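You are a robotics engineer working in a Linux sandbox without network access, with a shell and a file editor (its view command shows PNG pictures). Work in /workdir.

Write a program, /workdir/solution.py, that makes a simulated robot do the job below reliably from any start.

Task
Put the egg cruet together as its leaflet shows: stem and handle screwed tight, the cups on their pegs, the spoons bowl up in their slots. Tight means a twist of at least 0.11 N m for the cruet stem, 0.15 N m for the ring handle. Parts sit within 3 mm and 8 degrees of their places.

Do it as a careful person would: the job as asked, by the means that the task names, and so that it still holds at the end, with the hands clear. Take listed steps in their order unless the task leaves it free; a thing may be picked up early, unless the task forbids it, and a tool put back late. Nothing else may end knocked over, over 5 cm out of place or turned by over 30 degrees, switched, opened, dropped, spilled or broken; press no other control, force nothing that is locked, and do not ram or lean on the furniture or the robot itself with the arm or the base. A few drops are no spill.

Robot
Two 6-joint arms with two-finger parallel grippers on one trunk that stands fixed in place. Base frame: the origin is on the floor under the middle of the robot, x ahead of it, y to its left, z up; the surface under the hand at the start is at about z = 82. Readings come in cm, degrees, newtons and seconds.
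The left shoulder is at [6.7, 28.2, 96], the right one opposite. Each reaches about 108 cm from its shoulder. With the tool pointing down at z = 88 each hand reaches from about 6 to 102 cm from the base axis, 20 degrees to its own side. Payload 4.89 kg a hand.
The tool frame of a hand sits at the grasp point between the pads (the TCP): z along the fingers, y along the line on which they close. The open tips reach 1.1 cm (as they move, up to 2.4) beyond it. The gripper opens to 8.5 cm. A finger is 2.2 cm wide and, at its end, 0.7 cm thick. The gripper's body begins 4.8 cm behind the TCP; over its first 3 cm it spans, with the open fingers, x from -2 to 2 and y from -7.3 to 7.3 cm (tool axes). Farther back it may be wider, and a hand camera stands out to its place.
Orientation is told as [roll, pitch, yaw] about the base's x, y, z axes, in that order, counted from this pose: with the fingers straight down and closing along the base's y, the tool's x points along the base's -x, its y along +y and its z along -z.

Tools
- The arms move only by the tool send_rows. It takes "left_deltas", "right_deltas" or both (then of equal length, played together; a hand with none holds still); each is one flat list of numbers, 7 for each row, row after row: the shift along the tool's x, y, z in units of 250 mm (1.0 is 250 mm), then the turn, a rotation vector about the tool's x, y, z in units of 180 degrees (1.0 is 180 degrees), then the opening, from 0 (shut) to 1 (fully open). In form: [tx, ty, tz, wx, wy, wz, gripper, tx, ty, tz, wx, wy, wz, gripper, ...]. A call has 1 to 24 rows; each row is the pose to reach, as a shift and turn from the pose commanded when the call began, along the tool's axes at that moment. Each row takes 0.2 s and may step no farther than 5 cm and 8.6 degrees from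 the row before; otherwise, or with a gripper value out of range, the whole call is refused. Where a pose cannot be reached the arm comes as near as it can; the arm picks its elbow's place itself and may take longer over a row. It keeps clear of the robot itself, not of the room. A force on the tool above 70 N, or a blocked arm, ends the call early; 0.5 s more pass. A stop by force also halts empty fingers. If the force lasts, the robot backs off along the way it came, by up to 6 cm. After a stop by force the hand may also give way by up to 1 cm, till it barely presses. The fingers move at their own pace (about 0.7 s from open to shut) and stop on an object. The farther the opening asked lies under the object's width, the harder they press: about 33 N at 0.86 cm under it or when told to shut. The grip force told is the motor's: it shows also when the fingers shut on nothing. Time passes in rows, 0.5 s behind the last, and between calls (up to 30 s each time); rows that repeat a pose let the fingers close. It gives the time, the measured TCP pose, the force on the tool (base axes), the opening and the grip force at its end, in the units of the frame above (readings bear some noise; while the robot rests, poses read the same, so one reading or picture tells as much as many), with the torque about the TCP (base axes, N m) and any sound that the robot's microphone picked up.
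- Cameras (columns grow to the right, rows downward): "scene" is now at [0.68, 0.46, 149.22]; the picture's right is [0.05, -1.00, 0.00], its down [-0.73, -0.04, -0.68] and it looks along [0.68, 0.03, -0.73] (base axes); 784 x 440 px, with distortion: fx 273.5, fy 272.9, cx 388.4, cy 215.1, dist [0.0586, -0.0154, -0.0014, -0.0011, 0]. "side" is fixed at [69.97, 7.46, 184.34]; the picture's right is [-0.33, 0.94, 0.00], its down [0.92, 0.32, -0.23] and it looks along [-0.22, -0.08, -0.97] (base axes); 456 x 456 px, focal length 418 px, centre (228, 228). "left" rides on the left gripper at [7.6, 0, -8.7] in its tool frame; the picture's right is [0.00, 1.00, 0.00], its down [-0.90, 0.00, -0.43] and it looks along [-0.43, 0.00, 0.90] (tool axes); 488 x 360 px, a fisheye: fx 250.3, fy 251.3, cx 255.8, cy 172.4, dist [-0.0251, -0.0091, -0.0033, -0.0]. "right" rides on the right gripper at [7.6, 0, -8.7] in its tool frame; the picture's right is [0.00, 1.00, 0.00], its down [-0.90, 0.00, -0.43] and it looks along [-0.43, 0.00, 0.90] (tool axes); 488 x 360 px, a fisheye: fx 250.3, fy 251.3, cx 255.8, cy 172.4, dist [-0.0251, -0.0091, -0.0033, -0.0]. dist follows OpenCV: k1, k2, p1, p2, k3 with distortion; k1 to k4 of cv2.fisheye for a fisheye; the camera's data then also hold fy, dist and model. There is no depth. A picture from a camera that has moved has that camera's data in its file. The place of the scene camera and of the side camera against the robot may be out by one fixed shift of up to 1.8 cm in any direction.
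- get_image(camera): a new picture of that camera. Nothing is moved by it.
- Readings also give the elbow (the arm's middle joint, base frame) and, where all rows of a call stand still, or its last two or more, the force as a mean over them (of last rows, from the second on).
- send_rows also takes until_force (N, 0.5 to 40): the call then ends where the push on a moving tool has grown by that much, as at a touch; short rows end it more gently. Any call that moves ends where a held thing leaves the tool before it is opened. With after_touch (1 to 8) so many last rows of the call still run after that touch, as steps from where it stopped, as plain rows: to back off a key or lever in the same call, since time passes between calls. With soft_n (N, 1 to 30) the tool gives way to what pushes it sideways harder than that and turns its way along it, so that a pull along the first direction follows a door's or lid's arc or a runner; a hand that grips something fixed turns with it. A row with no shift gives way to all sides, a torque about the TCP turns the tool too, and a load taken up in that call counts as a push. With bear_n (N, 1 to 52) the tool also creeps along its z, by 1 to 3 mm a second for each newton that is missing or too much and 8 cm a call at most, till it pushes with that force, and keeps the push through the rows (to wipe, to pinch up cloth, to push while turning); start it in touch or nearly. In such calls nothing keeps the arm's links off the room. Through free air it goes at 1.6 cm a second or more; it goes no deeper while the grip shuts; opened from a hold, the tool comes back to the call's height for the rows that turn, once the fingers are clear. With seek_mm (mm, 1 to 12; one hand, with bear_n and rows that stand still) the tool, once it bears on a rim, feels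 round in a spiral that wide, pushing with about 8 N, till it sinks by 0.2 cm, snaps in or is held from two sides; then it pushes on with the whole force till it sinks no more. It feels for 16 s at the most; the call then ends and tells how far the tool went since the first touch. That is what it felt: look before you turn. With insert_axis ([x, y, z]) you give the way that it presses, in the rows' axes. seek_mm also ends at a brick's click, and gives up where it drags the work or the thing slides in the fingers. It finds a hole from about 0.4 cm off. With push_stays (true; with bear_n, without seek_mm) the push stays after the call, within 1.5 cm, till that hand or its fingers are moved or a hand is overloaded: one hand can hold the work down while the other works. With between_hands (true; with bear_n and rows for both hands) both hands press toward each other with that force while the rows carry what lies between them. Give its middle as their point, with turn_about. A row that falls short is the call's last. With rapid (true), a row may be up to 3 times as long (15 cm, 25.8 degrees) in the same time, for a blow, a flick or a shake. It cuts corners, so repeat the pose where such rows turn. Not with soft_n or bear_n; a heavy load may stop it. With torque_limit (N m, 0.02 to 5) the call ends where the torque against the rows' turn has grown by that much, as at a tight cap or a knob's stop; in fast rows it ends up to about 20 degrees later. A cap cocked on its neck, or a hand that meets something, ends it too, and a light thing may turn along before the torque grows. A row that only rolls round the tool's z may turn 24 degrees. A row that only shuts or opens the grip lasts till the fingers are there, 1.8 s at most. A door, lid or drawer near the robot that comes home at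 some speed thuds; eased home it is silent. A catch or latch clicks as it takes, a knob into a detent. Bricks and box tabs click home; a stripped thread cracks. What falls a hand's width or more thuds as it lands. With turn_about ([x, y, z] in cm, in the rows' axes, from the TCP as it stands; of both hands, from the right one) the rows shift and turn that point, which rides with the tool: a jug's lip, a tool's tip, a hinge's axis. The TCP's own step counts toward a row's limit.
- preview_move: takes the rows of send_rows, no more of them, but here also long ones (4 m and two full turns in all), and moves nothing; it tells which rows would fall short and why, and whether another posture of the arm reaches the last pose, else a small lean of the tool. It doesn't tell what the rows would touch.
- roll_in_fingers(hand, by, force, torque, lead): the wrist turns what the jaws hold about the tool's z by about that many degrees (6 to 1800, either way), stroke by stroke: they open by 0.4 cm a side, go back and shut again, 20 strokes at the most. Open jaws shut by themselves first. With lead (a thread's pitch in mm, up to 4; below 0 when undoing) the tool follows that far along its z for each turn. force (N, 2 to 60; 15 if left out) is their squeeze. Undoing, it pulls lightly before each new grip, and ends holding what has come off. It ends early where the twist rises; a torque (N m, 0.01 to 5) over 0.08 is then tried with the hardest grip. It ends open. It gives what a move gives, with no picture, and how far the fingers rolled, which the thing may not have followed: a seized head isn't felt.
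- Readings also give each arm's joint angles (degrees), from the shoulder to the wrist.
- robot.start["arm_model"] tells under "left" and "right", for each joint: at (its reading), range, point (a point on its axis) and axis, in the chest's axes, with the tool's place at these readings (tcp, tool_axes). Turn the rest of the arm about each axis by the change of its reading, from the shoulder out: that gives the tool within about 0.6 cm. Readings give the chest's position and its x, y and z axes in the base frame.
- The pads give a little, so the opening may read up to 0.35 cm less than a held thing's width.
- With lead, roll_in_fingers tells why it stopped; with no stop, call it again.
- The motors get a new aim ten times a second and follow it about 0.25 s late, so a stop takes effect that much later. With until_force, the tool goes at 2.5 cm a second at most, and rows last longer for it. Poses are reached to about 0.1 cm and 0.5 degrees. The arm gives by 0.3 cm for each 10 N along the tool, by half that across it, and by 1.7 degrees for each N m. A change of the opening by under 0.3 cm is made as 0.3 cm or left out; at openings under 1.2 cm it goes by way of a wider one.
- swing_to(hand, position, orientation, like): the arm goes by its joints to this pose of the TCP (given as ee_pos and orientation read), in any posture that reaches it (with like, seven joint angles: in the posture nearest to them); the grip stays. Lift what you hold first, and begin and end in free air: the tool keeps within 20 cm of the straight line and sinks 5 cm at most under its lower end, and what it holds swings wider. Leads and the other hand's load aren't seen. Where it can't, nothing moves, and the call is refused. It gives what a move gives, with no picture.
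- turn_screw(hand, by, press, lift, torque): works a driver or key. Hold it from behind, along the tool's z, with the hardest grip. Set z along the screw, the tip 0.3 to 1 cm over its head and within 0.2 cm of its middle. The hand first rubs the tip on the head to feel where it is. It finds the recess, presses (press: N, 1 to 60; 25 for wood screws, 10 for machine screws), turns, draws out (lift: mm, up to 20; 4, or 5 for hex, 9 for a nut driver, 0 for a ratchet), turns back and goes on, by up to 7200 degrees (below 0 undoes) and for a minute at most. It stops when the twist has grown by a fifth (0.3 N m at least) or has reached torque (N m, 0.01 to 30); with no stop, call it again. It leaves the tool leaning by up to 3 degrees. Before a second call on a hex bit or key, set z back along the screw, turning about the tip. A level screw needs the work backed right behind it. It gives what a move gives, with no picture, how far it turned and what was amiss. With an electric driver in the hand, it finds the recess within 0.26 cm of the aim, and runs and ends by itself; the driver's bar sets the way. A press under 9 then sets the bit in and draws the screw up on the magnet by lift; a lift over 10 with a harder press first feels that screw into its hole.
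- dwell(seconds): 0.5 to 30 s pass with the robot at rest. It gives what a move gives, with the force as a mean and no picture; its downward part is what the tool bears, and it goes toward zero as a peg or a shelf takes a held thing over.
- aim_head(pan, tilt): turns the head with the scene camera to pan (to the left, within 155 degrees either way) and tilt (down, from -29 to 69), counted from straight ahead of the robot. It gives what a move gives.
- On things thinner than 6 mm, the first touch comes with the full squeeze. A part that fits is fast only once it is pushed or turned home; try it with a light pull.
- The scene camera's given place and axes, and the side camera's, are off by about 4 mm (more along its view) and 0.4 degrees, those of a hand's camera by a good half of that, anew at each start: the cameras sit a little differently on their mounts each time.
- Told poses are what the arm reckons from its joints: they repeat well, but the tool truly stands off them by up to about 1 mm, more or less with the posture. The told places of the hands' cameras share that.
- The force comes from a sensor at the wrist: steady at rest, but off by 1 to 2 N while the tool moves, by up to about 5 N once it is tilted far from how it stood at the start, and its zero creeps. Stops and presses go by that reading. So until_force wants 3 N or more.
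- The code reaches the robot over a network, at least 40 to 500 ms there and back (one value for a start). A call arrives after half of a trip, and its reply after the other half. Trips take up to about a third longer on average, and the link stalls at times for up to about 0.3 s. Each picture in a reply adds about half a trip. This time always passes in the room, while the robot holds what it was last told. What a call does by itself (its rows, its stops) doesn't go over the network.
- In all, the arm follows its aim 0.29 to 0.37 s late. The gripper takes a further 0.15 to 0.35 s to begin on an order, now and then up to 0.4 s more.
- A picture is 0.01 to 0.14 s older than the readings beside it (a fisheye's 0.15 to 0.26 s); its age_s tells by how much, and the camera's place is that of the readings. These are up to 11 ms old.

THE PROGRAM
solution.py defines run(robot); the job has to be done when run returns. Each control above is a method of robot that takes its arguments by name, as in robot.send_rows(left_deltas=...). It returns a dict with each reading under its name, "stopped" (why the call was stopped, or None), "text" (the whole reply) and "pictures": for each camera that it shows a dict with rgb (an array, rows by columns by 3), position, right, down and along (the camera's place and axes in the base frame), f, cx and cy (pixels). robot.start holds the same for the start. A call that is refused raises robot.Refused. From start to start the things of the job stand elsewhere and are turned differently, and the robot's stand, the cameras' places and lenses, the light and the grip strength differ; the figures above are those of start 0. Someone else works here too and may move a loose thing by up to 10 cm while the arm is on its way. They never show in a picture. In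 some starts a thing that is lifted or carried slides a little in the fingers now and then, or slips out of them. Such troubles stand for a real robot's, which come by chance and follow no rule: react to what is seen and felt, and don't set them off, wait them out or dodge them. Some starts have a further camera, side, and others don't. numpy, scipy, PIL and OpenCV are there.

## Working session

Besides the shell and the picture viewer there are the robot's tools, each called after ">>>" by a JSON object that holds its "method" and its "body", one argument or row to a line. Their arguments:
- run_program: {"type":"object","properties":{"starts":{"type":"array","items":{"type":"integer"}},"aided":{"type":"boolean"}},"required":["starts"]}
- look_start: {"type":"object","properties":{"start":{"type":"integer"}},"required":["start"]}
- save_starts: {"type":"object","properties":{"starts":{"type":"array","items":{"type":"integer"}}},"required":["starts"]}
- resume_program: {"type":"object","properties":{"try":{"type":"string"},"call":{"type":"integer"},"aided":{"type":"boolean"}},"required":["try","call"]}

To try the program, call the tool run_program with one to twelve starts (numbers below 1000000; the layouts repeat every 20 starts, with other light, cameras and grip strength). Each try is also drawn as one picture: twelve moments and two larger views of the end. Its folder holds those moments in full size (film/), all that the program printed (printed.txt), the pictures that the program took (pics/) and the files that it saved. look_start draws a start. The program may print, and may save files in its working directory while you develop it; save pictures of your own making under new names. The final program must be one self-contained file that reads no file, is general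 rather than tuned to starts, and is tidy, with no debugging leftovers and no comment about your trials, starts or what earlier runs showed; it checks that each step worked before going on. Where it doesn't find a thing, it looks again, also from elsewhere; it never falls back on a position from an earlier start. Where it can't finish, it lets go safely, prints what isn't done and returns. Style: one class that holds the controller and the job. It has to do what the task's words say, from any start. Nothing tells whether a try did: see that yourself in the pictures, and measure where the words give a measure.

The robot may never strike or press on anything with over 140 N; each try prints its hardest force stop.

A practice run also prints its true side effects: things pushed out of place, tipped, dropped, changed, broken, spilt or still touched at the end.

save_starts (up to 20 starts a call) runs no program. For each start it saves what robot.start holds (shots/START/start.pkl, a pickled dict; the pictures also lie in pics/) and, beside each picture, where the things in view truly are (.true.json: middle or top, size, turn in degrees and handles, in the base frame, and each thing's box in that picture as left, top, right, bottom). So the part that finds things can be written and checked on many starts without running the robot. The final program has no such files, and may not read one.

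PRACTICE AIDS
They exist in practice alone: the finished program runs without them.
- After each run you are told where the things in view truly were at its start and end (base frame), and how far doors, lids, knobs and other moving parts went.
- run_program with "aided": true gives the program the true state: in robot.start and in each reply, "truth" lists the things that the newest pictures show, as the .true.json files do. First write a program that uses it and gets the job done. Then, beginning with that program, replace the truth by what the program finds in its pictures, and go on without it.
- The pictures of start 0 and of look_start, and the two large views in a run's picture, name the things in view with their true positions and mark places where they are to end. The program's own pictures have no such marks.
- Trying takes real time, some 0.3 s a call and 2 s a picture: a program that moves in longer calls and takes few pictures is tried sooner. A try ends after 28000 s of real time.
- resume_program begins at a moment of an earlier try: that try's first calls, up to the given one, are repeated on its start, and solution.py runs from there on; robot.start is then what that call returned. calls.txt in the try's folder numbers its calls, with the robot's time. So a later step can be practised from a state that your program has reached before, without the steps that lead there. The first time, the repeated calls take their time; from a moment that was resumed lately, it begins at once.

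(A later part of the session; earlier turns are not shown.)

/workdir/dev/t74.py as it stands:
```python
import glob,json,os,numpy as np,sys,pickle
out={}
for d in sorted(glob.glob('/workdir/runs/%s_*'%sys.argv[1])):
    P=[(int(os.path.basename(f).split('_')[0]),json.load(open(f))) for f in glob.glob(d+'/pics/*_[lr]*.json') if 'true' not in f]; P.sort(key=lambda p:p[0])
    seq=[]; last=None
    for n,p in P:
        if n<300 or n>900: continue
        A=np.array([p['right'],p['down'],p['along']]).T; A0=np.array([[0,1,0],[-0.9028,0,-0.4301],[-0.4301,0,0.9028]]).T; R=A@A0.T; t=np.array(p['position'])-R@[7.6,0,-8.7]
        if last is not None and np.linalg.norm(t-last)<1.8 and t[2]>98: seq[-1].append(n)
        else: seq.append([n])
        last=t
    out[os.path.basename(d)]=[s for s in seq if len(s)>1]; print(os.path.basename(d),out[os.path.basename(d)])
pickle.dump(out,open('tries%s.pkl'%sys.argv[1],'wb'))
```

View /workdir/v/a.png

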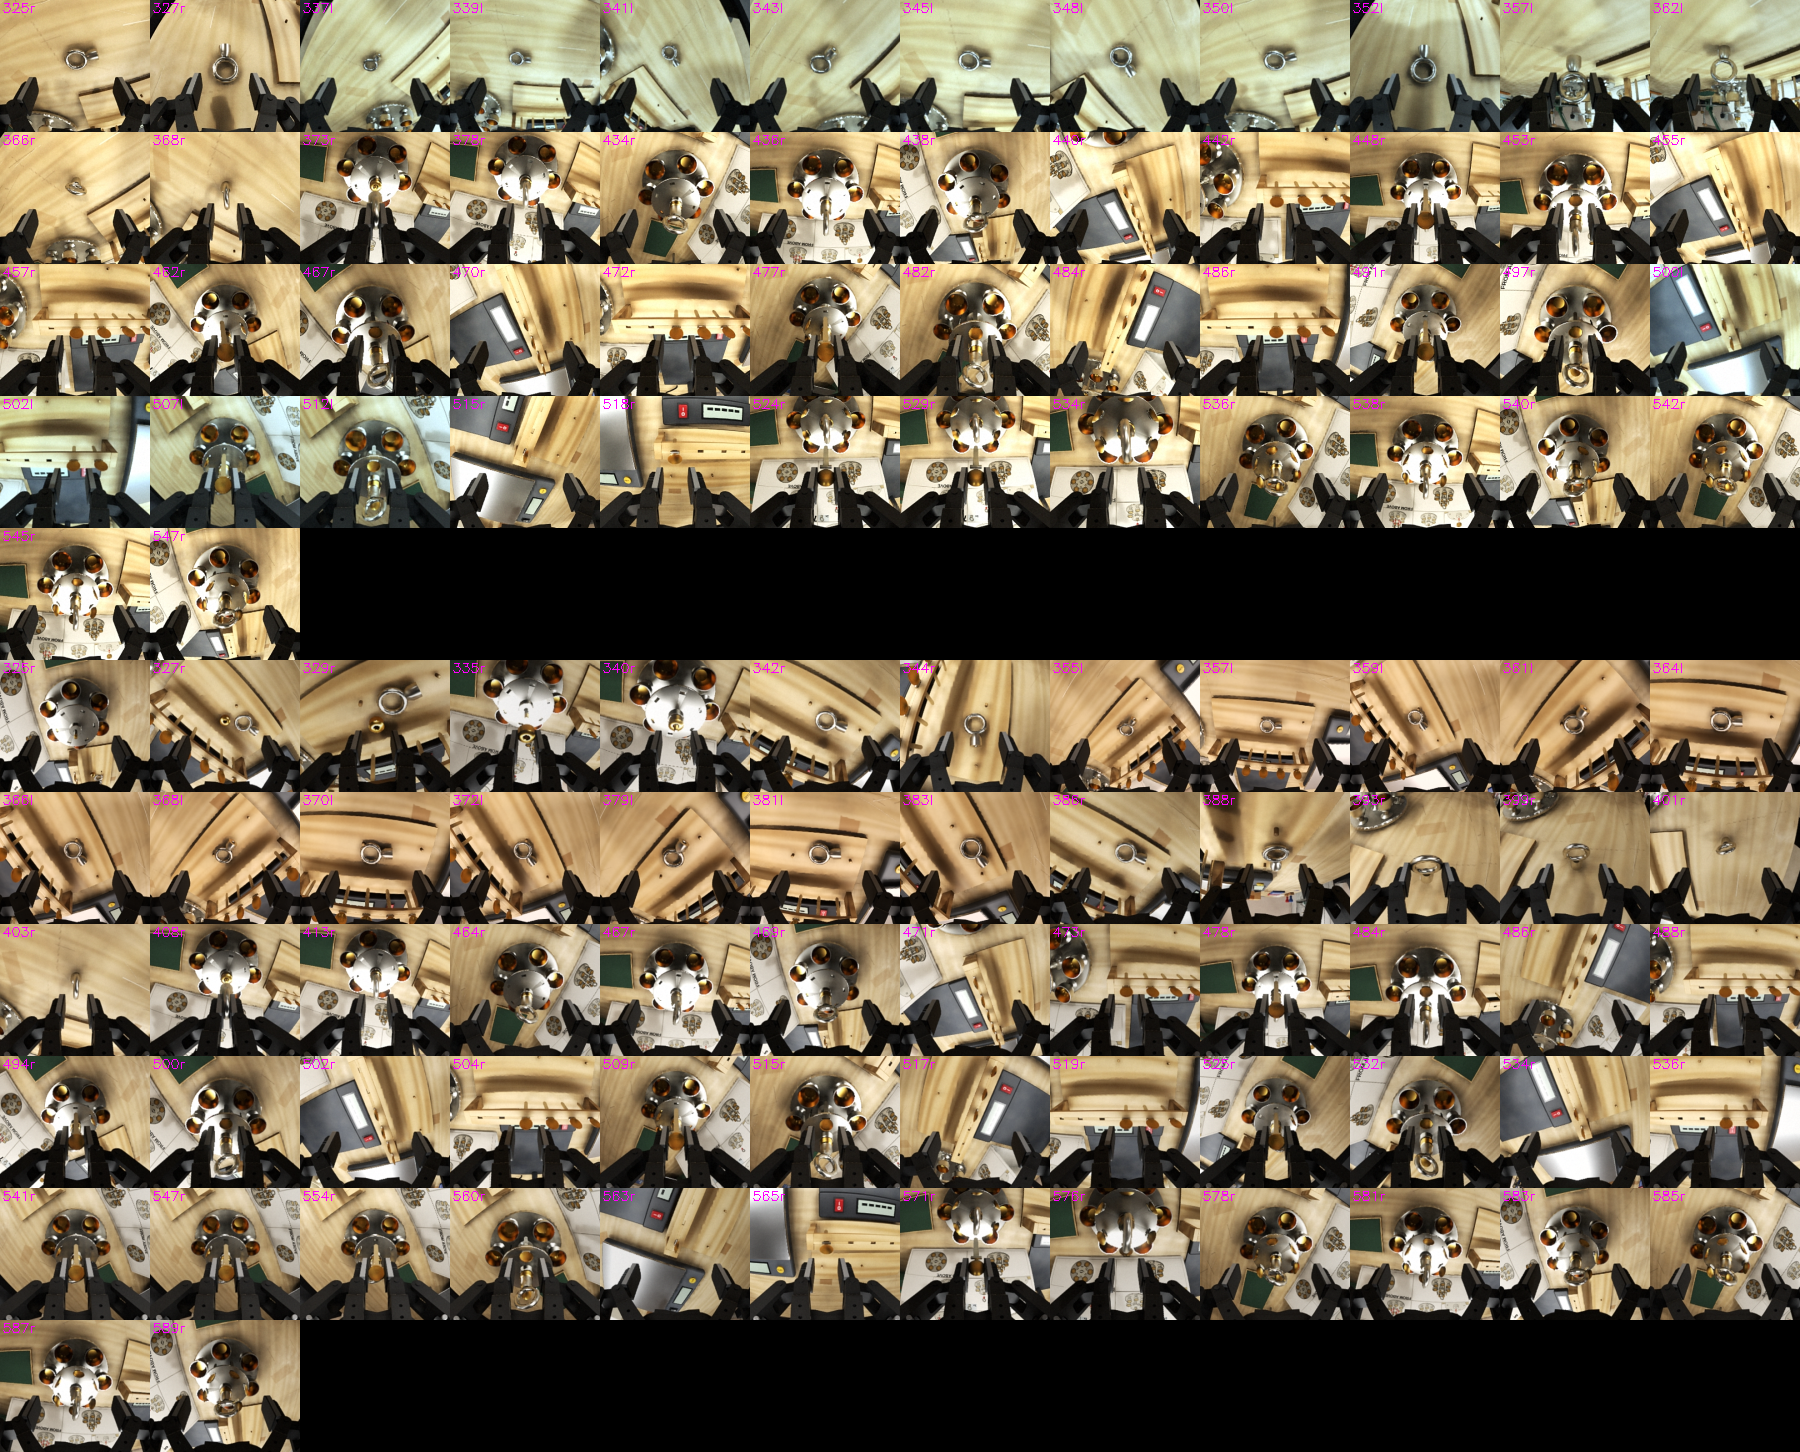

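>>> {"method": "run_program", "body": {
  "starts": [224,225,226,227,228,229,230,231,242,245,246,254],
  "aided": false
}}

```text
start 224: the program ran to its end; ended at 937 s after 456 calls; force stops 0; side effects: none; picture: runs/027_start224/film.png
truly, at the start (base frame, cm): plated egg cup middle [67.9, -28.3, 85.6], turned -97.0 degrees; plated egg cup middle [59.6, -41.6, 85.6], turned 20.0 degrees; plated egg cup middle [66.1, -43.4, 85.6], turned -97.0 degrees; plated egg cup middle [62.0, -27.6, 85.6], turned -97.0 degrees; plated egg cup middle [63.8, -35.3, 85.6], turned -156.0 degrees; plated egg cup middle [64.6, -48.9, 84.6], turned 85.0 degrees; slotted spoon plate middle [59.7, 11.3, 83.7], turned 155.0 degrees; gilt collar middle [68.6, 14.7, 83.6], turned -5.0 degrees; egg spoon middle [72.6, 25.4, 88.6], turned -97.0 degrees; egg spoon middle [72.1, 21.4, 88.6], turned -97.0 degrees; egg spoon middle [71.6, 17.5, 88.6], turned -97.0 degrees; egg spoon middle [71.1, 13.5, 88.6], turned -97.0 degrees; egg spoon middle [70.7, 9.5, 88.6], turned -97.0 degrees; egg spoon middle [70.2, 5.6, 88.6], turned -97.0 degrees; cruet stem middle [63.3, 27.5, 88.6], turned -97.0 degrees; ring handle middle [68.7, 26.5, 83.6], turned 15.0 degrees
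truly, at the end (base frame, cm): plated egg cup middle [64.3, -17.8, 86.0], turned -149.0 degrees; plated egg cup middle [66.0, -4.3, 86.0], turned 73.0 degrees; plated egg cup middle [59.7, -7.0, 86.0], turned -164.0 degrees; plated egg cup middle [58.9, -13.8, 86.0], turned -74.0 degrees; plated egg cup middle [70.5, -15.2, 86.0], turned 148.0 degrees; plated egg cup middle [71.4, -8.5, 86.0], turned 101.0 degrees; slotted spoon plate middle [65.1, -11.1, 92.9], turned 144.0 degrees; gilt collar middle [65.1, -11.1, 94.4], turned 5.0 degrees; egg spoon middle [69.0, -11.5, 91.0], turned 84.0 degrees; egg spoon middle [66.7, -14.7, 91.0], turned 24.0 degrees; egg spoon middle [67.4, -8.0, 91.0], turned 143.0 degrees; egg spoon middle [63.6, -7.6, 91.0], turned -157.0 degrees; egg spoon middle [62.9, -14.3, 91.0], turned -36.0 degrees; egg spoon middle [61.3, -10.7, 91.0], turned -96.0 degrees; cruet stem middle [65.1, -11.1, 90.4], turned -135.0 degrees; ring handle middle [65.1, -11.1, 98.0], turned -46.0 degrees
The cruet is put together.

start 225: the program ran to its end; ended at 1057 s after 499 calls; force stops 0; side effects: none; picture: runs/027_start225/film.png
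truly, at the start (base frame, cm): plated egg cup middle [65.0, -24.5, 85.6], turned -83.0 degrees; plated egg cup middle [65.9, -32.1, 85.6], turned -83.0 degrees; plated egg cup middle [66.9, -39.6, 85.6], turned -83.0 degrees; plated egg cup middle [59.0, -25.3, 85.6], turned -83.0 degrees; plated egg cup middle [60.0, -32.8, 85.6], turned -83.0 degrees; plated egg cup middle [60.9, -40.4, 85.6], turned -83.0 degrees; slotted spoon plate middle [54.0, 11.4, 83.7], turned -87.0 degrees; gilt collar middle [58.8, 23.9, 83.6], turned -113.0 degrees; egg spoon middle [61.9, 30.0, 88.6], turned -87.0 degrees; egg spoon middle [62.1, 26.1, 88.6], turned -87.0 degrees; egg spoon middle [62.3, 22.1, 88.6], turned -87.0 degrees; egg spoon middle [62.5, 18.1, 88.6], turned -87.0 degrees; egg spoon middle [62.7, 14.1, 88.6], turned -87.0 degrees; egg spoon middle [62.9, 10.1, 88.6], turned -87.0 degrees; cruet stem middle [52.3, 30.6, 88.6], turned -87.0 degrees; ring handle middle [50.9, 22.0, 83.8], turned 60.0 degrees
truly, at the end (base frame, cm): plated egg cup middle [55.0, -10.7, 86.0], turned -35.0 degrees; plated egg cup middle [54.7, -3.9, 86.0], turned -95.0 degrees; plated egg cup middle [60.4, -0.3, 86.0], turned -23.0 degrees; plated egg cup middle [61.1, -13.9, 86.0], turned -95.0 degrees; plated egg cup middle [66.8, -10.1, 86.0], turned -50.0 degrees; plated egg cup middle [66.4, -3.4, 86.0], turned -67.0 degrees; slotted spoon plate middle [60.7, -7.0, 92.9], turned -148.0 degrees; gilt collar middle [60.7, -7.0, 94.4], turned -66.0 degrees; egg spoon middle [64.5, -6.8, 91.0], turned 92.0 degrees; egg spoon middle [62.9, -10.3, 91.0], turned 32.0 degrees; egg spoon middle [62.5, -3.6, 91.0], turned 152.0 degrees; egg spoon middle [58.6, -3.7, 91.0], turned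 -148.0 degrees; egg spoon middle [58.9, -10.4, 91.0], turned -28.0 degrees; egg spoon middle [56.8, -7.1, 91.0], turned -88.0 degrees; cruet stem middle [60.7, -7.1, 90.4], turned -114.0 degrees; ring handle middle [60.7, -7.1, 98.0], turned 43.0 degrees
Setback: stopped in row 4 (left hand): the held thing left the tool; the commanded pose is now the measured one
The cruet is put together.

start 226: the program ran to its end; ended at 1163 s after 501 calls; force stops 0; side effects: none; picture: runs/027_start226/film.png
truly, at the start (base frame, cm): plated egg cup middle [69.3, -24.0, 85.6], turned -89.0 degrees; plated egg cup middle [64.6, -46.0, 84.6], turned -171.0 degrees; plated egg cup middle [69.4, -39.2, 85.6], turned -89.0 degrees; plated egg cup middle [63.3, -24.1, 85.6], turned -89.0 degrees; plated egg cup middle [61.5, -29.9, 85.6], turned -178.0 degrees; plated egg cup middle [57.0, -43.2, 83.9], turned 105.0 degrees; slotted spoon plate middle [55.3, 12.1, 83.7], turned 30.0 degrees; gilt collar middle [56.5, 25.6, 83.6], turned -89.0 degrees; egg spoon middle [67.0, 29.9, 88.6], turned -89.0 degrees; egg spoon middle [67.0, 25.9, 88.6], turned -89.0 degrees; egg spoon middle [67.0, 21.9, 88.6], turned -89.0 degrees; egg spoon middle [67.1, 17.9, 88.6], turned -89.0 degrees; egg spoon middle [67.1, 13.9, 88.6], turned -89.0 degrees; egg spoon middle [67.1, 9.9, 88.6], turned -89.0 degrees; cruet stem middle [57.4, 30.8, 88.6], turned -89.0 degrees; ring handle middle [62.7, 24.3, 83.6], turned -55.0 degrees
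truly, at the end (base frame, cm): plated egg cup middle [58.3, -10.6, 86.0], turned -75.0 degrees; plated egg cup middle [64.3, -0.5, 86.0], turned -108.0 degrees; plated egg cup middle [70.1, -10.6, 86.0], turned -102.0 degrees; plated egg cup middle [64.3, -14.0, 86.0], turned -165.0 degrees; plated egg cup middle [58.4, -3.8, 86.0], turned 137.0 degrees; plated egg cup middle [70.2, -3.9, 86.0], turned 62.0 degrees; slotted spoon plate middle [64.3, -7.3, 92.9], turned 30.0 degrees; gilt collar middle [64.2, -7.3, 94.4], turned -69.0 degrees; egg spoon middle [68.2, -7.3, 91.0], turned 90.0 degrees; egg spoon middle [66.3, -10.6, 91.0], turned 30.0 degrees; egg spoon middle [66.2, -3.9, 91.0], turned 150.0 degrees; egg spoon middle [62.3, -3.9, 91.0], turned -150.0 degrees; egg spoon middle [62.3, -10.5, 91.0], turned -30.0 degrees; egg spoon middle [60.5, -7.2, 91.0], turned -90.0 degrees; cruet stem middle [64.2, -7.2, 90.4], turned -120.0 degrees; ring handle middle [64.2, -7.2, 98.0], turned 45.0 degrees
Setback: stopped in row 5 (right hand): the held thing left the tool; the commanded pose is now the measured one
The cruet is put together.

start 227: the program ran to its end; ended at 1010 s after 475 calls; force stops 0; side effects: none; picture: runs/027_start227/film.png
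truly, at the start (base frame, cm): plated egg cup middle [82.5, -25.0, 85.6], turned -89.0 degrees; plated egg cup middle [81.8, -46.6, 84.6], turned 10.0 degrees; plated egg cup middle [82.8, -40.2, 85.6], turned -89.0 degrees; plated egg cup middle [75.1, -26.9, 85.6], turned 175.0 degrees; plated egg cup middle [80.6, -34.0, 85.6], turned -3.0 degrees; plated egg cup middle [69.3, -41.2, 83.9], turned 120.0 degrees; slotted spoon plate middle [70.4, 9.1, 83.7], turned -85.0 degrees; gilt collar middle [72.7, 19.9, 83.6], turned -60.0 degrees; egg spoon middle [77.7, 28.0, 88.6], turned -85.0 degrees; egg spoon middle [78.0, 24.0, 88.6], turned -85.0 degrees; egg spoon middle [78.4, 20.0, 88.6], turned -85.0 degrees; egg spoon middle [78.7, 16.0, 88.6], turned -85.0 degrees; egg spoon middle [79.0, 12.0, 88.6], turned -85.0 degrees; egg spoon middle [79.4, 8.0, 88.6], turned -85.0 degrees; cruet stem middle [68.2, 28.2, 88.6], turned -85.0 degrees; ring handle middle [72.2, 23.9, 83.6], turned -4.0 degrees
truly, at the end (base frame, cm): plated egg cup middle [71.5, -11.8, 86.0], turned -90.0 degrees; plated egg cup middle [77.2, -1.5, 86.0], turned 72.0 degrees; plated egg cup middle [83.2, -11.7, 86.0], turned -103.0 degrees; plated egg cup middle [77.4, -15.2, 86.0], turned 131.0 degrees; plated egg cup middle [71.4, -5.1, 86.0], turned -17.0 degrees; plated egg cup middle [83.1, -4.8, 86.0], turned 88.0 degrees; slotted spoon plate middle [77.3, -8.4, 92.9], turned -90.0 degrees; gilt collar middle [77.3, -8.3, 94.4], turned -74.0 degrees; egg spoon middle [75.3, -5.0, 91.0], turned -150.0 degrees; egg spoon middle [79.3, -11.6, 91.0], turned 30.0 degrees; egg spoon middle [75.3, -11.7, 91.0], turned -30.0 degrees; egg spoon middle [79.2, -5.0, 91.0], turned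 150.0 degrees; egg spoon middle [81.2, -8.3, 91.0], turned 90.0 degrees; egg spoon middle [73.4, -8.4, 91.0], turned -90.0 degrees; cruet stem middle [77.3, -8.3, 90.4], turned -114.0 degrees; ring handle middle [77.3, -8.3, 98.0], turned -173.0 degrees
The cruet is put together.

start 228: the program ran to its end; ended at 956 s after 443 calls; force stops 0; side effects: none; picture: runs/027_start228/film.png
truly, at the start (base frame, cm): plated egg cup middle [65.9, -26.2, 85.6], turned -88.0 degrees; plated egg cup middle [66.2, -33.8, 85.6], turned -88.0 degrees; plated egg cup middle [63.7, -47.5, 83.9], turned -178.0 degrees; plated egg cup middle [59.9, -26.4, 85.6], turned -88.0 degrees; plated egg cup middle [60.2, -47.4, 84.6], turned -164.0 degrees; plated egg cup middle [60.5, -41.6, 85.6], turned -88.0 degrees; slotted spoon plate middle [53.3, 9.4, 83.7], turned -88.0 degrees; gilt collar middle [53.3, 24.4, 83.6], turned 77.0 degrees; egg spoon middle [61.3, 28.0, 88.6], turned -88.0 degrees; egg spoon middle [61.5, 24.0, 88.6], turned -88.0 degrees; egg spoon middle [61.7, 20.0, 88.6], turned -88.0 degrees; egg spoon middle [61.9, 16.0, 88.6], turned -88.0 degrees; egg spoon middle [62.0, 12.0, 88.6], turned -88.0 degrees; egg spoon middle [62.2, 8.0, 88.6], turned -88.0 degrees; cruet stem middle [51.8, 28.6, 88.6], turned -88.0 degrees; ring handle middle [52.0, 19.8, 83.8], turned -1.0 degrees
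truly, at the end (base frame, cm): plated egg cup middle [54.7, -13.1, 86.0], turned -70.0 degrees; plated egg cup middle [54.3, -6.3, 86.0], turned -129.0 degrees; plated egg cup middle [66.0, -5.9, 86.0], turned -71.0 degrees; plated egg cup middle [60.7, -16.3, 86.0], turned -130.0 degrees; plated egg cup middle [66.4, -12.7, 86.0], turned -162.0 degrees; plated egg cup middle [60.1, -2.7, 86.0], turned 14.0 degrees; slotted spoon plate middle [60.3, -9.5, 92.9], turned -87.0 degrees; gilt collar middle [60.3, -9.5, 94.4], turned 11.0 degrees; egg spoon middle [64.2, -9.3, 91.0], turned 93.0 degrees; egg spoon middle [62.4, -12.7, 91.0], turned 32.0 degrees; egg spoon middle [62.1, -6.0, 91.0], turned 152.0 degrees; egg spoon middle [58.3, -6.3, 91.0], turned -148.0 degrees; egg spoon middle [58.6, -12.8, 91.0], turned -28.0 degrees; egg spoon middle [56.5, -9.6, 91.0], turned -88.0 degrees; cruet stem middle [60.3, -9.5, 90.4], turned -115.0 degrees; ring handle middle [60.3, -9.5, 98.0], turned 37.0 degrees
The cruet is put together.

start 229: the program ran to its end; ended at 959 s after 447 calls; force stops 0; side effects: none; picture: runs/027_start229/film.png
truly, at the start (base frame, cm): plated egg cup middle [71.3, -21.7, 85.6], turned -83.0 degrees; plated egg cup middle [72.2, -29.3, 85.6], turned -83.0 degrees; plated egg cup middle [60.5, -31.2, 83.9], turned 96.0 degrees; plated egg cup middle [65.4, -22.4, 85.6], turned -83.0 degrees; plated egg cup middle [70.0, -44.2, 84.6], turned -45.0 degrees; plated egg cup middle [71.4, -36.5, 85.6], turned -10.0 degrees; slotted spoon plate middle [56.7, 12.5, 83.7], turned -83.0 degrees; gilt collar middle [59.3, 24.5, 83.6], turned -70.0 degrees; egg spoon middle [63.3, 31.6, 88.6], turned -83.0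 degrees; egg spoon middle [63.7, 27.6, 88.6], turned -83.0 degrees; egg spoon middle [64.2, 23.7, 88.6], turned -83.0 degrees; egg spoon middle [64.7, 19.7, 88.6], turned -83.0 degrees; egg spoon middle [65.1, 15.7, 88.6], turned -83.0 degrees; egg spoon middle [65.6, 11.8, 88.6], turned -83.0 degrees; cruet stem middle [53.7, 31.5, 88.6], turned -83.0 degrees; ring handle middle [54.9, 21.1, 85.8], turned -83.0 degrees
truly, at the end (base frame, cm): plated egg cup middle [59.2, -9.7, 86.0], turned -48.0 degrees; plated egg cup middle [58.3, -3.0, 86.0], turned -150.0 degrees; plated egg cup middle [70.0, -1.3, 86.0], turned 58.0 degrees; plated egg cup middle [65.5, -12.3, 86.0], turned -121.0 degrees; plated egg cup middle [70.9, -8.1, 86.0], turned -24.0 degrees; plated egg cup middle [63.7, 1.3, 86.0], turned 44.0 degrees; slotted spoon plate middle [64.6, -5.5, 92.9], turned -83.0 degrees; gilt collar middle [64.6, -5.5, 94.4], turned -63.0 degrees; egg spoon middle [67.0, -8.6, 91.0], turned 37.0 degrees; egg spoon middle [68.5, -5.1, 91.0], turned 97.0 degrees; egg spoon middle [66.1, -2.0, 91.0], turned 157.0 degrees; egg spoon middle [62.3, -2.4, 91.0], turned -143.0 degrees; egg spoon middle [63.1, -9.1, 91.0], turned -23.0 degrees; egg spoon middle [60.7, -6.0, 91.0], turned -83.0 degrees; cruet stem middle [64.6, -5.5, 90.4], turned -105.0 degrees; ring handle middle [64.6, -5.5, 98.0], turned -88.0 degrees
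The cruet is put together.

start 230: the program ran to its end; ended at 842 s after 444 calls; force stops 0; side effects: none; picture: runs/027_start230/film.png
truly, at the start (base frame, cm): plated egg cup middle [65.6, -36.4, 85.6], turned -91.0 degrees; plated egg cup middle [65.5, -42.7, 85.6], turned -6.0 degrees; plated egg cup middle [65.3, -51.6, 85.6], turned -91.0 degrees; plated egg cup middle [59.6, -36.3, 85.6], turned -91.0 degrees; plated egg cup middle [55.8, -57.9, 84.6], turned -106.0 degrees; plated egg cup middle [52.0, -44.3, 83.9], turned 81.0 degrees; slotted spoon plate middle [53.1, -0.6, 83.7], turned -94.0 degrees; gilt collar middle [59.5, 10.2, 83.6], turned -127.0 degrees; egg spoon middle [63.2, 16.9, 88.6], turned -94.0 degrees; egg spoon middle [62.9, 12.9, 88.6], turned -94.0 degrees; egg spoon middle [62.6, 8.9, 88.6], turned -94.0 degrees; egg spoon middle [62.4, 4.9, 88.6], turned -94.0 degrees; egg spoon middle [62.1, 0.9, 88.6], turned -94.0 degrees; egg spoon middle [61.8, -3.0, 88.6], turned -94.0 degrees; cruet stem middle [53.8, 18.6, 88.6], turned -94.0 degrees; ring handle middle [53.1, 8.1, 85.8], turned -94.0 degrees
truly, at the end (base frame, cm): plated egg cup middle [61.0, -26.2, 86.0], turned -167.0 degrees; plated egg cup middle [55.3, -15.8, 86.0], turned -52.0 degrees; plated egg cup middle [61.2, -12.5, 86.0], turned -32.0 degrees; plated egg cup middle [55.2, -22.6, 86.0], turned -62.0 degrees; plated egg cup middle [67.0, -22.8, 86.0], turned -76.0 degrees; plated egg cup middle [67.1, -16.1, 86.0], turned 46.0 degrees; slotted spoon plate middle [61.2, -19.3, 92.9], turned -91.0 degrees; gilt collar middle [61.1, -19.4, 94.4], turned -113.0 degrees; egg spoon middle [65.0, -19.4, 91.0], turned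 89.0 degrees; egg spoon middle [63.1, -16.0, 91.0], turned 149.0 degrees; egg spoon middle [63.1, -22.7, 91.0], turned 29.0 degrees; egg spoon middle [59.3, -15.9, 91.0], turned -151.0 degrees; egg spoon middle [59.2, -22.6, 91.0], turned -31.0 degrees; egg spoon middle [57.3, -19.3, 91.0], turned -91.0 degrees; cruet stem middle [61.1, -19.4, 90.4], turned -125.0 degrees; ring handle middle [61.1, -19.4, 98.0], turned -85.0 degrees
The cruet is put together.

start 231: the program ran to its end; ended at 918 s after 474 calls; force stops 0; side effects: none; picture: runs/027_start231/film.png
truly, at the start (base frame, cm): plated egg cup middle [72.6, -24.3, 84.8], turned -31.0 degrees; plated egg cup middle [67.3, -31.5, 85.6], turned -87.0 degrees; plated egg cup middle [68.2, -37.5, 85.6], turned -174.0 degrees; plated egg cup middle [55.6, -24.6, 83.9], turned -89.0 degrees; plated egg cup middle [60.7, -45.8, 84.6], turned -2.0 degrees; plated egg cup middle [68.3, -45.4, 84.6], turned -159.0 degrees; slotted spoon plate middle [52.3, 11.0, 83.7], turned -87.0 degrees; gilt collar middle [57.3, 26.7, 83.6], turned 47.0 degrees; egg spoon middle [60.2, 29.6, 88.6], turned -87.0 degrees; egg spoon middle [60.4, 25.7, 88.6], turned -87.0 degrees; egg spoon middle [60.6, 21.7, 88.6], turned -87.0 degrees; egg spoon middle [60.8, 17.7, 88.6], turned -87.0 degrees; egg spoon middle [61.0, 13.7, 88.6], turned -87.0 degrees; egg spoon middle [61.2, 9.7, 88.6], turned -87.0 degrees; cruet stem middle [50.6, 30.2, 88.6], turned -87.0 degrees; ring handle middle [51.2, 19.7, 85.8], turned -87.0 degrees
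truly, at the end (base frame, cm): plated egg cup middle [67.0, -3.6, 86.0], turned -6.0 degrees; plated egg cup middle [55.6, -11.1, 86.0], turned -42.0 degrees; plated egg cup middle [61.8, -14.2, 86.0], turned 144.0 degrees; plated egg cup middle [67.4, -10.4, 86.0], turned -81.0 degrees; plated egg cup middle [60.9, -0.6, 86.0], turned 62.0 degrees; plated egg cup middle [55.3, -4.4, 86.0], turned 163.0 degrees; slotted spoon plate middle [61.3, -7.4, 92.9], turned -27.0 degrees; gilt collar middle [61.3, -7.4, 94.4], turned 45.0 degrees; egg spoon middle [65.2, -7.2, 91.0], turned 93.0 degrees; egg spoon middle [63.0, -3.9, 91.0], turned 153.0 degrees; egg spoon middle [63.3, -10.5, 91.0], turned 33.0 degrees; egg spoon middle [59.2, -4.1, 91.0], turned -147.0 degrees; egg spoon middle [59.5, -10.8, 91.0], turned -27.0 degrees; egg spoon middle [57.4, -7.5, 91.0], turned -87.0 degrees; cruet stem middle [61.3, -7.4, 90.4], turned -113.0 degrees; ring handle middle [61.3, -7.4, 98.0], turned -89.0 degrees
The cruet is put together.

start 242: the program ran to its end; ended at 873 s after 463 calls; force stops 0; side effects: none; picture: runs/027_start242/film.png
truly, at the start (base frame, cm): plated egg cup middle [73.7, -29.7, 85.6], turned -86.0 degrees; plated egg cup middle [74.3, -37.3, 85.6], turned -86.0 degrees; plated egg cup middle [68.4, -52.2, 84.6], turned -164.0 degrees; plated egg cup middle [67.8, -30.2, 85.6], turned -86.0 degrees; plated egg cup middle [67.5, -38.1, 85.6], turned 87.0 degrees; plated egg cup middle [62.5, -47.6, 83.9], turned -56.0 degrees; slotted spoon plate middle [61.7, 3.5, 83.7], turned 177.0 degrees; gilt collar middle [59.8, 18.9, 83.6], turned 143.0 degrees; egg spoon middle [66.5, 23.7, 88.6], turned -82.0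 degrees; egg spoon middle [67.1, 19.7, 88.6], turned -82.0 degrees; egg spoon middle [67.6, 15.8, 88.6], turned -82.0 degrees; egg spoon middle [68.1, 11.8, 88.6], turned -82.0 degrees; egg spoon middle [68.7, 7.8, 88.6], turned -82.0 degrees; egg spoon middle [69.2, 3.9, 88.6], turned -82.0 degrees; cruet stem middle [57.0, 23.4, 88.6], turned -82.0 degrees; ring handle middle [58.4, 13.0, 85.8], turned -82.0 degrees
truly, at the end (base frame, cm): plated egg cup middle [62.2, -17.0, 86.0], turned -81.0 degrees; plated egg cup middle [68.3, -20.0, 86.0], turned -127.0 degrees; plated egg cup middle [74.0, -16.2, 86.0], turned -143.0 degrees; plated egg cup middle [61.7, -10.2, 86.0], turned -156.0 degrees; plated egg cup middle [67.3, -6.5, 86.0], turned 151.0 degrees; plated egg cup middle [73.5, -9.4, 86.0], turned -73.0 degrees; slotted spoon plate middle [67.9, -13.2, 92.9], turned 153.0 degrees; gilt collar middle [67.8, -13.2, 94.4], turned 161.0 degrees; egg spoon middle [71.7, -12.9, 91.0], turned 94.0 degrees; egg spoon middle [69.5, -9.7, 91.0], turned 154.0 degrees; egg spoon middle [70.1, -16.4, 91.0], turned 34.0 degrees; egg spoon middle [65.7, -10.0, 91.0], turned -146.0 degrees; egg spoon middle [66.2, -16.6, 91.0], turned -26.0 degrees; egg spoon middle [64.0, -13.5, 91.0], turned -86.0 degrees; cruet stem middle [67.8, -13.2, 90.4], turned -109.0 degrees; ring handle middle [67.8, -13.2, 98.0], turned 46.0 degrees
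Setback: stopped in row 4 (right hand): the held thing left the tool; the commanded pose is now the measured one
The cruet is put together.

start 245: the program ran to its end; ended at 953 s after 460 calls; force stops 0; side effects: none; picture: runs/027_start245/film.png
truly, at the start (base frame, cm): plated egg cup middle [65.0, -24.5, 85.6], turned -83.0 degrees; plated egg cup middle [65.9, -32.1, 85.6], turned -83.0 degrees; plated egg cup middle [66.9, -39.6, 85.6], turned -83.0 degrees; plated egg cup middle [59.0, -25.3, 85.6], turned -83.0 degrees; plated egg cup middle [60.0, -32.8, 85.6], turned -83.0 degrees; plated egg cup middle [60.9, -40.4, 85.6], turned -83.0 degrees; slotted spoon plate middle [54.0, 11.4, 83.7], turned -87.0 degrees; gilt collar middle [58.8, 23.9, 83.6], turned -113.0 degrees; egg spoon middle [61.9, 30.0, 88.6], turned -87.0 degrees; egg spoon middle [62.1, 26.1, 88.6], turned -87.0 degrees; egg spoon middle [62.3, 22.1, 88.6], turned -87.0 degrees; egg spoon middle [62.5, 18.1, 88.6], turned -87.0 degrees; egg spoon middle [62.7, 14.1, 88.6], turned -87.0 degrees; egg spoon middle [62.9, 10.1, 88.6], turned -87.0 degrees; cruet stem middle [52.3, 30.6, 88.6], turned -87.0 degrees; ring handle middle [50.9, 22.0, 83.8], turned 60.0 degrees
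truly, at the end (base frame, cm): plated egg cup middle [55.1, -10.8, 86.0], turned -35.0 degrees; plated egg cup middle [54.7, -4.0, 86.0], turned -95.0 degrees; plated egg cup middle [66.9, -10.1, 86.0], turned -67.0 degrees; plated egg cup middle [61.1, -13.8, 86.0], turned -92.0 degrees; plated egg cup middle [60.5, -0.2, 86.0], turned -5.0 degrees; plated egg cup middle [66.5, -3.3, 86.0], turned -66.0 degrees; slotted spoon plate middle [60.8, -7.0, 92.9], turned -87.0 degrees; gilt collar middle [60.8, -7.0, 94.4], turned -65.0 degrees; egg spoon middle [64.7, -6.9, 91.0], turned 93.0 degrees; egg spoon middle [62.9, -10.3, 91.0], turned 33.0 degrees; egg spoon middle [62.6, -3.6, 91.0], turned 153.0 degrees; egg spoon middle [58.8, -3.8, 91.0], turned -147.0 degrees; egg spoon middle [58.9, -10.4, 91.0], turned -27.0 degrees; egg spoon middle [57.0, -7.1, 91.0], turned -88.0 degrees; cruet stem middle [60.7, -7.0, 90.4], turned -114.0 degrees; ring handle middle [60.7, -7.0, 98.0], turned -1.0 degrees
The cruet is put together.

start 246: the program ran to its end; ended at 996 s after 506 calls; force stops 0; side effects: none; picture: runs/027_start246/film.png
truly, at the start (base frame, cm): plated egg cup middle [69.3, -24.0, 85.6], turned -89.0 degrees; plated egg cup middle [64.6, -46.0, 84.6], turned -171.0 degrees; plated egg cup middle [69.4, -39.2, 85.6], turned -89.0 degrees; plated egg cup middle [63.3, -24.1, 85.6], turned -89.0 degrees; plated egg cup middle [61.5, -29.9, 85.6], turned -178.0 degrees; plated egg cup middle [57.0, -43.2, 83.9], turned 105.0 degrees; slotted spoon plate middle [55.3, 12.1, 83.7], turned 30.0 degrees; gilt collar middle [56.5, 25.6, 83.6], turned -89.0 degrees; egg spoon middle [67.0, 29.9, 88.6], turned -89.0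 degrees; egg spoon middle [67.0, 25.9, 88.6], turned -89.0 degrees; egg spoon middle [67.0, 21.9, 88.6], turned -89.0 degrees; egg spoon middle [67.1, 17.9, 88.6], turned -89.0 degrees; egg spoon middle [67.1, 13.9, 88.6], turned -89.0 degrees; egg spoon middle [67.1, 9.9, 88.6], turned -89.0 degrees; cruet stem middle [57.4, 30.8, 88.6], turned -89.0 degrees; ring handle middle [62.8, 24.3, 83.6], turned -55.0 degrees
truly, at the end (base frame, cm): plated egg cup middle [58.3, -10.6, 86.0], turned -74.0 degrees; plated egg cup middle [64.2, -0.5, 86.0], turned -108.0 degrees; plated egg cup middle [70.1, -10.7, 86.0], turned -73.0 degrees; plated egg cup middle [64.1, -14.0, 86.0], turned 180.0 degrees; plated egg cup middle [58.3, -3.9, 86.0], turned 135.0 degrees; plated egg cup middle [70.1, -3.9, 86.0], turned 61.0 degrees; slotted spoon plate middle [64.2, -7.2, 92.9], turned 29.0 degrees; gilt collar middle [64.1, -7.3, 94.4], turned -75.0 degrees; egg spoon middle [68.1, -7.2, 91.0], turned 89.0 degrees; egg spoon middle [66.2, -10.6, 91.0], turned 29.0 degrees; egg spoon middle [66.2, -3.9, 91.0], turned 149.0 degrees; egg spoon middle [62.4, -3.9, 91.0], turned -150.0 degrees; egg spoon middle [62.3, -10.4, 91.0], turned -30.0 degrees; egg spoon middle [60.4, -7.2, 91.0], turned -90.0 degrees; cruet stem middle [64.2, -7.3, 90.4], turned -120.0 degrees; ring handle middle [64.2, -7.3, 98.0], turned 36.0 degrees
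The cruet is put together.

start 254: the program ran to its end; ended at 1121 s after 483 calls; force stops 0; side effects: none; picture: runs/027_start254/film.png
truly, at the start (base frame, cm): plated egg cup middle [81.5, -24.4, 85.6], turned -95.0 degrees; plated egg cup middle [80.4, -29.9, 85.6], turned -99.0 degrees; plated egg cup middle [80.1, -39.5, 85.6], turned -95.0 degrees; plated egg cup middle [75.5, -23.8, 85.6], turned -95.0 degrees; plated egg cup middle [74.8, -31.4, 85.6], turned -95.0 degrees; plated egg cup middle [75.2, -45.4, 84.6], turned -71.0 degrees; slotted spoon plate middle [74.2, 12.1, 83.7], turned -95.0 degrees; gilt collar middle [81.5, 21.9, 83.6], turned -97.0 degrees; egg spoon middle [84.6, 29.4, 88.6], turned -95.0 degrees; egg spoon middle [84.2, 25.5, 88.6], turned -95.0 degrees; egg spoon middle [83.9, 21.5, 88.6], turned -95.0 degrees; egg spoon middle [83.5, 17.5, 88.6], turned -95.0 degrees; egg spoon middle [83.2, 13.5, 88.6], turned -95.0 degrees; egg spoon middle [82.8, 9.5, 88.6], turned -95.0 degrees; cruet stem middle [75.2, 31.3, 88.6], turned -95.0 degrees; ring handle middle [76.0, 20.9, 83.6], turned 50.0 degrees
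truly, at the end (base frame, cm): plated egg cup middle [72.3, -3.2, 86.0], turned -177.0 degrees; plated egg cup middle [77.3, -13.9, 86.0], turned -156.0 degrees; plated egg cup middle [78.6, -0.4, 86.0], turned -36.0 degrees; plated egg cup middle [71.8, -10.0, 86.0], turned -41.0 degrees; plated egg cup middle [83.5, -11.1, 86.0], turned -101.0 degrees; plated egg cup middle [84.2, -4.3, 86.0], turned -64.0 degrees; slotted spoon plate middle [78.0, -7.1, 92.9], turned -96.0 degrees; gilt collar middle [77.9, -7.1, 94.4], turned -90.0 degrees; egg spoon middle [76.4, -3.6, 91.0], turned -156.0 degrees; egg spoon middle [79.7, -10.6, 91.0], turned 24.0 degrees; egg spoon middle [80.3, -4.0, 91.0], turned 144.0 degrees; egg spoon middle [75.8, -10.3, 91.0], turned -36.0 degrees; egg spoon middle [81.8, -7.6, 91.0], turned 84.0 degrees; egg spoon middle [74.2, -6.7, 91.0], turned -96.0 degrees; cruet stem middle [77.9, -7.1, 90.4], turned -131.0 degrees; ring handle middle [77.9, -7.1, 98.0], turned -6.0 degrees
The cruet is put together.
```

```bash
cd /workdir; cmp solution.py runs/027_start254/solution.py && cmp solution.py runs/026_start212/solution.py && echo same; grep -n -i -E "open\(|pickle|truth|imwrite|print\(|debug|trial|TODO|start [0-9]" solution.py; grep -n "^class \|^import\|^from" solution.py; grep -n "#" solution.py | grep -v -- "-----"; cd dev; python3 t74.py 027; python3 - <<'E'
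import glob,cv2,numpy as np,os
ims=[]
for d in sorted(glob.glob('/workdir/runs/02[67]_*')):
    F=sorted((int(os.path.basename(f).split('_')[0]),f) for f in glob.glob(d+'/pics/*_[lr]*.png'))
    im=cv2.resize(cv2.imread(F[-2][1])[70:290,145:365],(290,290),interpolation=cv2.INTER_CUBIC); cv2.putText(im,d[-3:],(2,16),0,.6,(255,0,255),2); ims.append(im)
cv2.imwrite('/workdir/v/ends.png',np.vstack([np.hstack(ims[i:i+6]) for i in range(0,24,6)]))
E
```

```text
same
467:            trials = np.clip(best + spread * dice.standard_normal((count, len(freedoms))), -1, 1)
468:            trials[0] = best
469:            columns = (trials @ slopes + span) / (offsets[1] - offsets[0])
471:            elite = trials[np.argsort(-worth)[:8]]
1648:                print("Setback:", setback)
1658:        print(f"Not done: {left}." if left else "The cruet is put together.")
6:from contextlib import suppress
7:from types import SimpleNamespace as Record
9:import cv2
10:import numpy as np
11:from scipy.optimize import least_squares
12:from scipy.spatial import cKDTree
13:from scipy.spatial.transform import Rotation
802:class Setback(Exception):
806:class Cruet:
24:CLOSE = 19.0  # the camera's distance for a close look
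25:FAINT, FAIR, SURE = 0.38, 0.47, 0.55  # how well a part has to match the pictures
26:HOVER = 2.5  # how far a part is kept over its place, which is also how far it may slide in the fingers
27:RAKE = 4.5  # how far a part is drawn out of a corner
28:SLOT_TRIES = (0, 0.08, -0.08, 0, 0.16, -0.16, 0.04, -0.04, 0.24, -0.24, 0.12, -0.12, 0.33, -0.33, 0)  # across a slot
30:# Straight edges of the open gripper as its own camera sees them (tool frame, from - to); the other finger mirrors them.
987:            self.aim[hand] = halfway(self.aim[hand], self.pose(hand))  # a stop leaves the commanded pose a little unsure
1359:        if kind is SPOON and abs(roll) < 13:  # it lies flat: so slight a roll does not show in a picture
027_start224 [[332, 337], [423, 428]]
027_start225 [[383, 388]]
027_start226 [[382, 387], [468, 474]]
027_start227 [[336, 341]]
027_start228 [[316, 322]]
027_start229 [[306, 311], [427, 433, 438], [455, 459, 464]]
027_start230 [[305, 310], [374, 382, 386], [450, 454, 458]]
027_start231 [[337, 344], [472, 476, 480], [496, 502, 508]]
027_start242 [[335, 341], [474, 478]]
027_start245 [[334, 339]]
027_start246 [[362, 367], [472, 476, 480], [497, 503, 507]]
027_start254 [[350, 355]]
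```

View /workdir/v/ends.png

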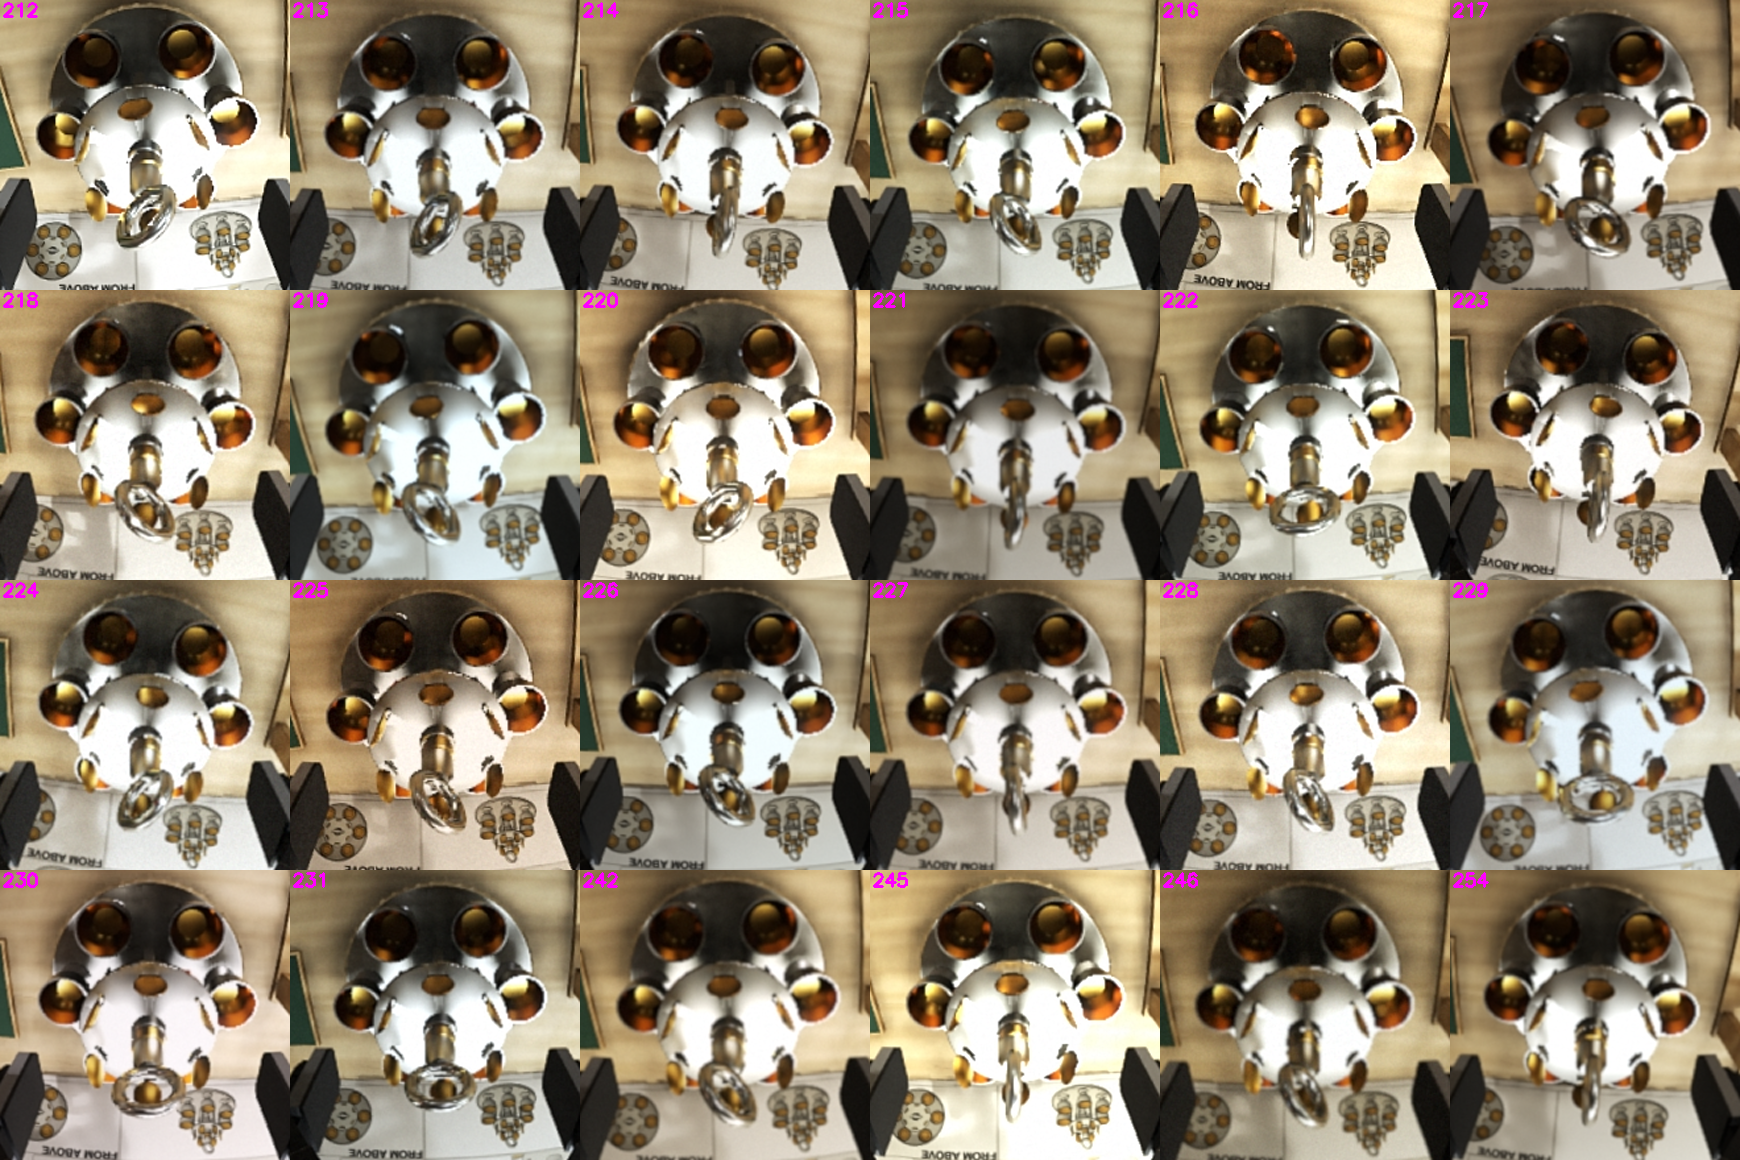

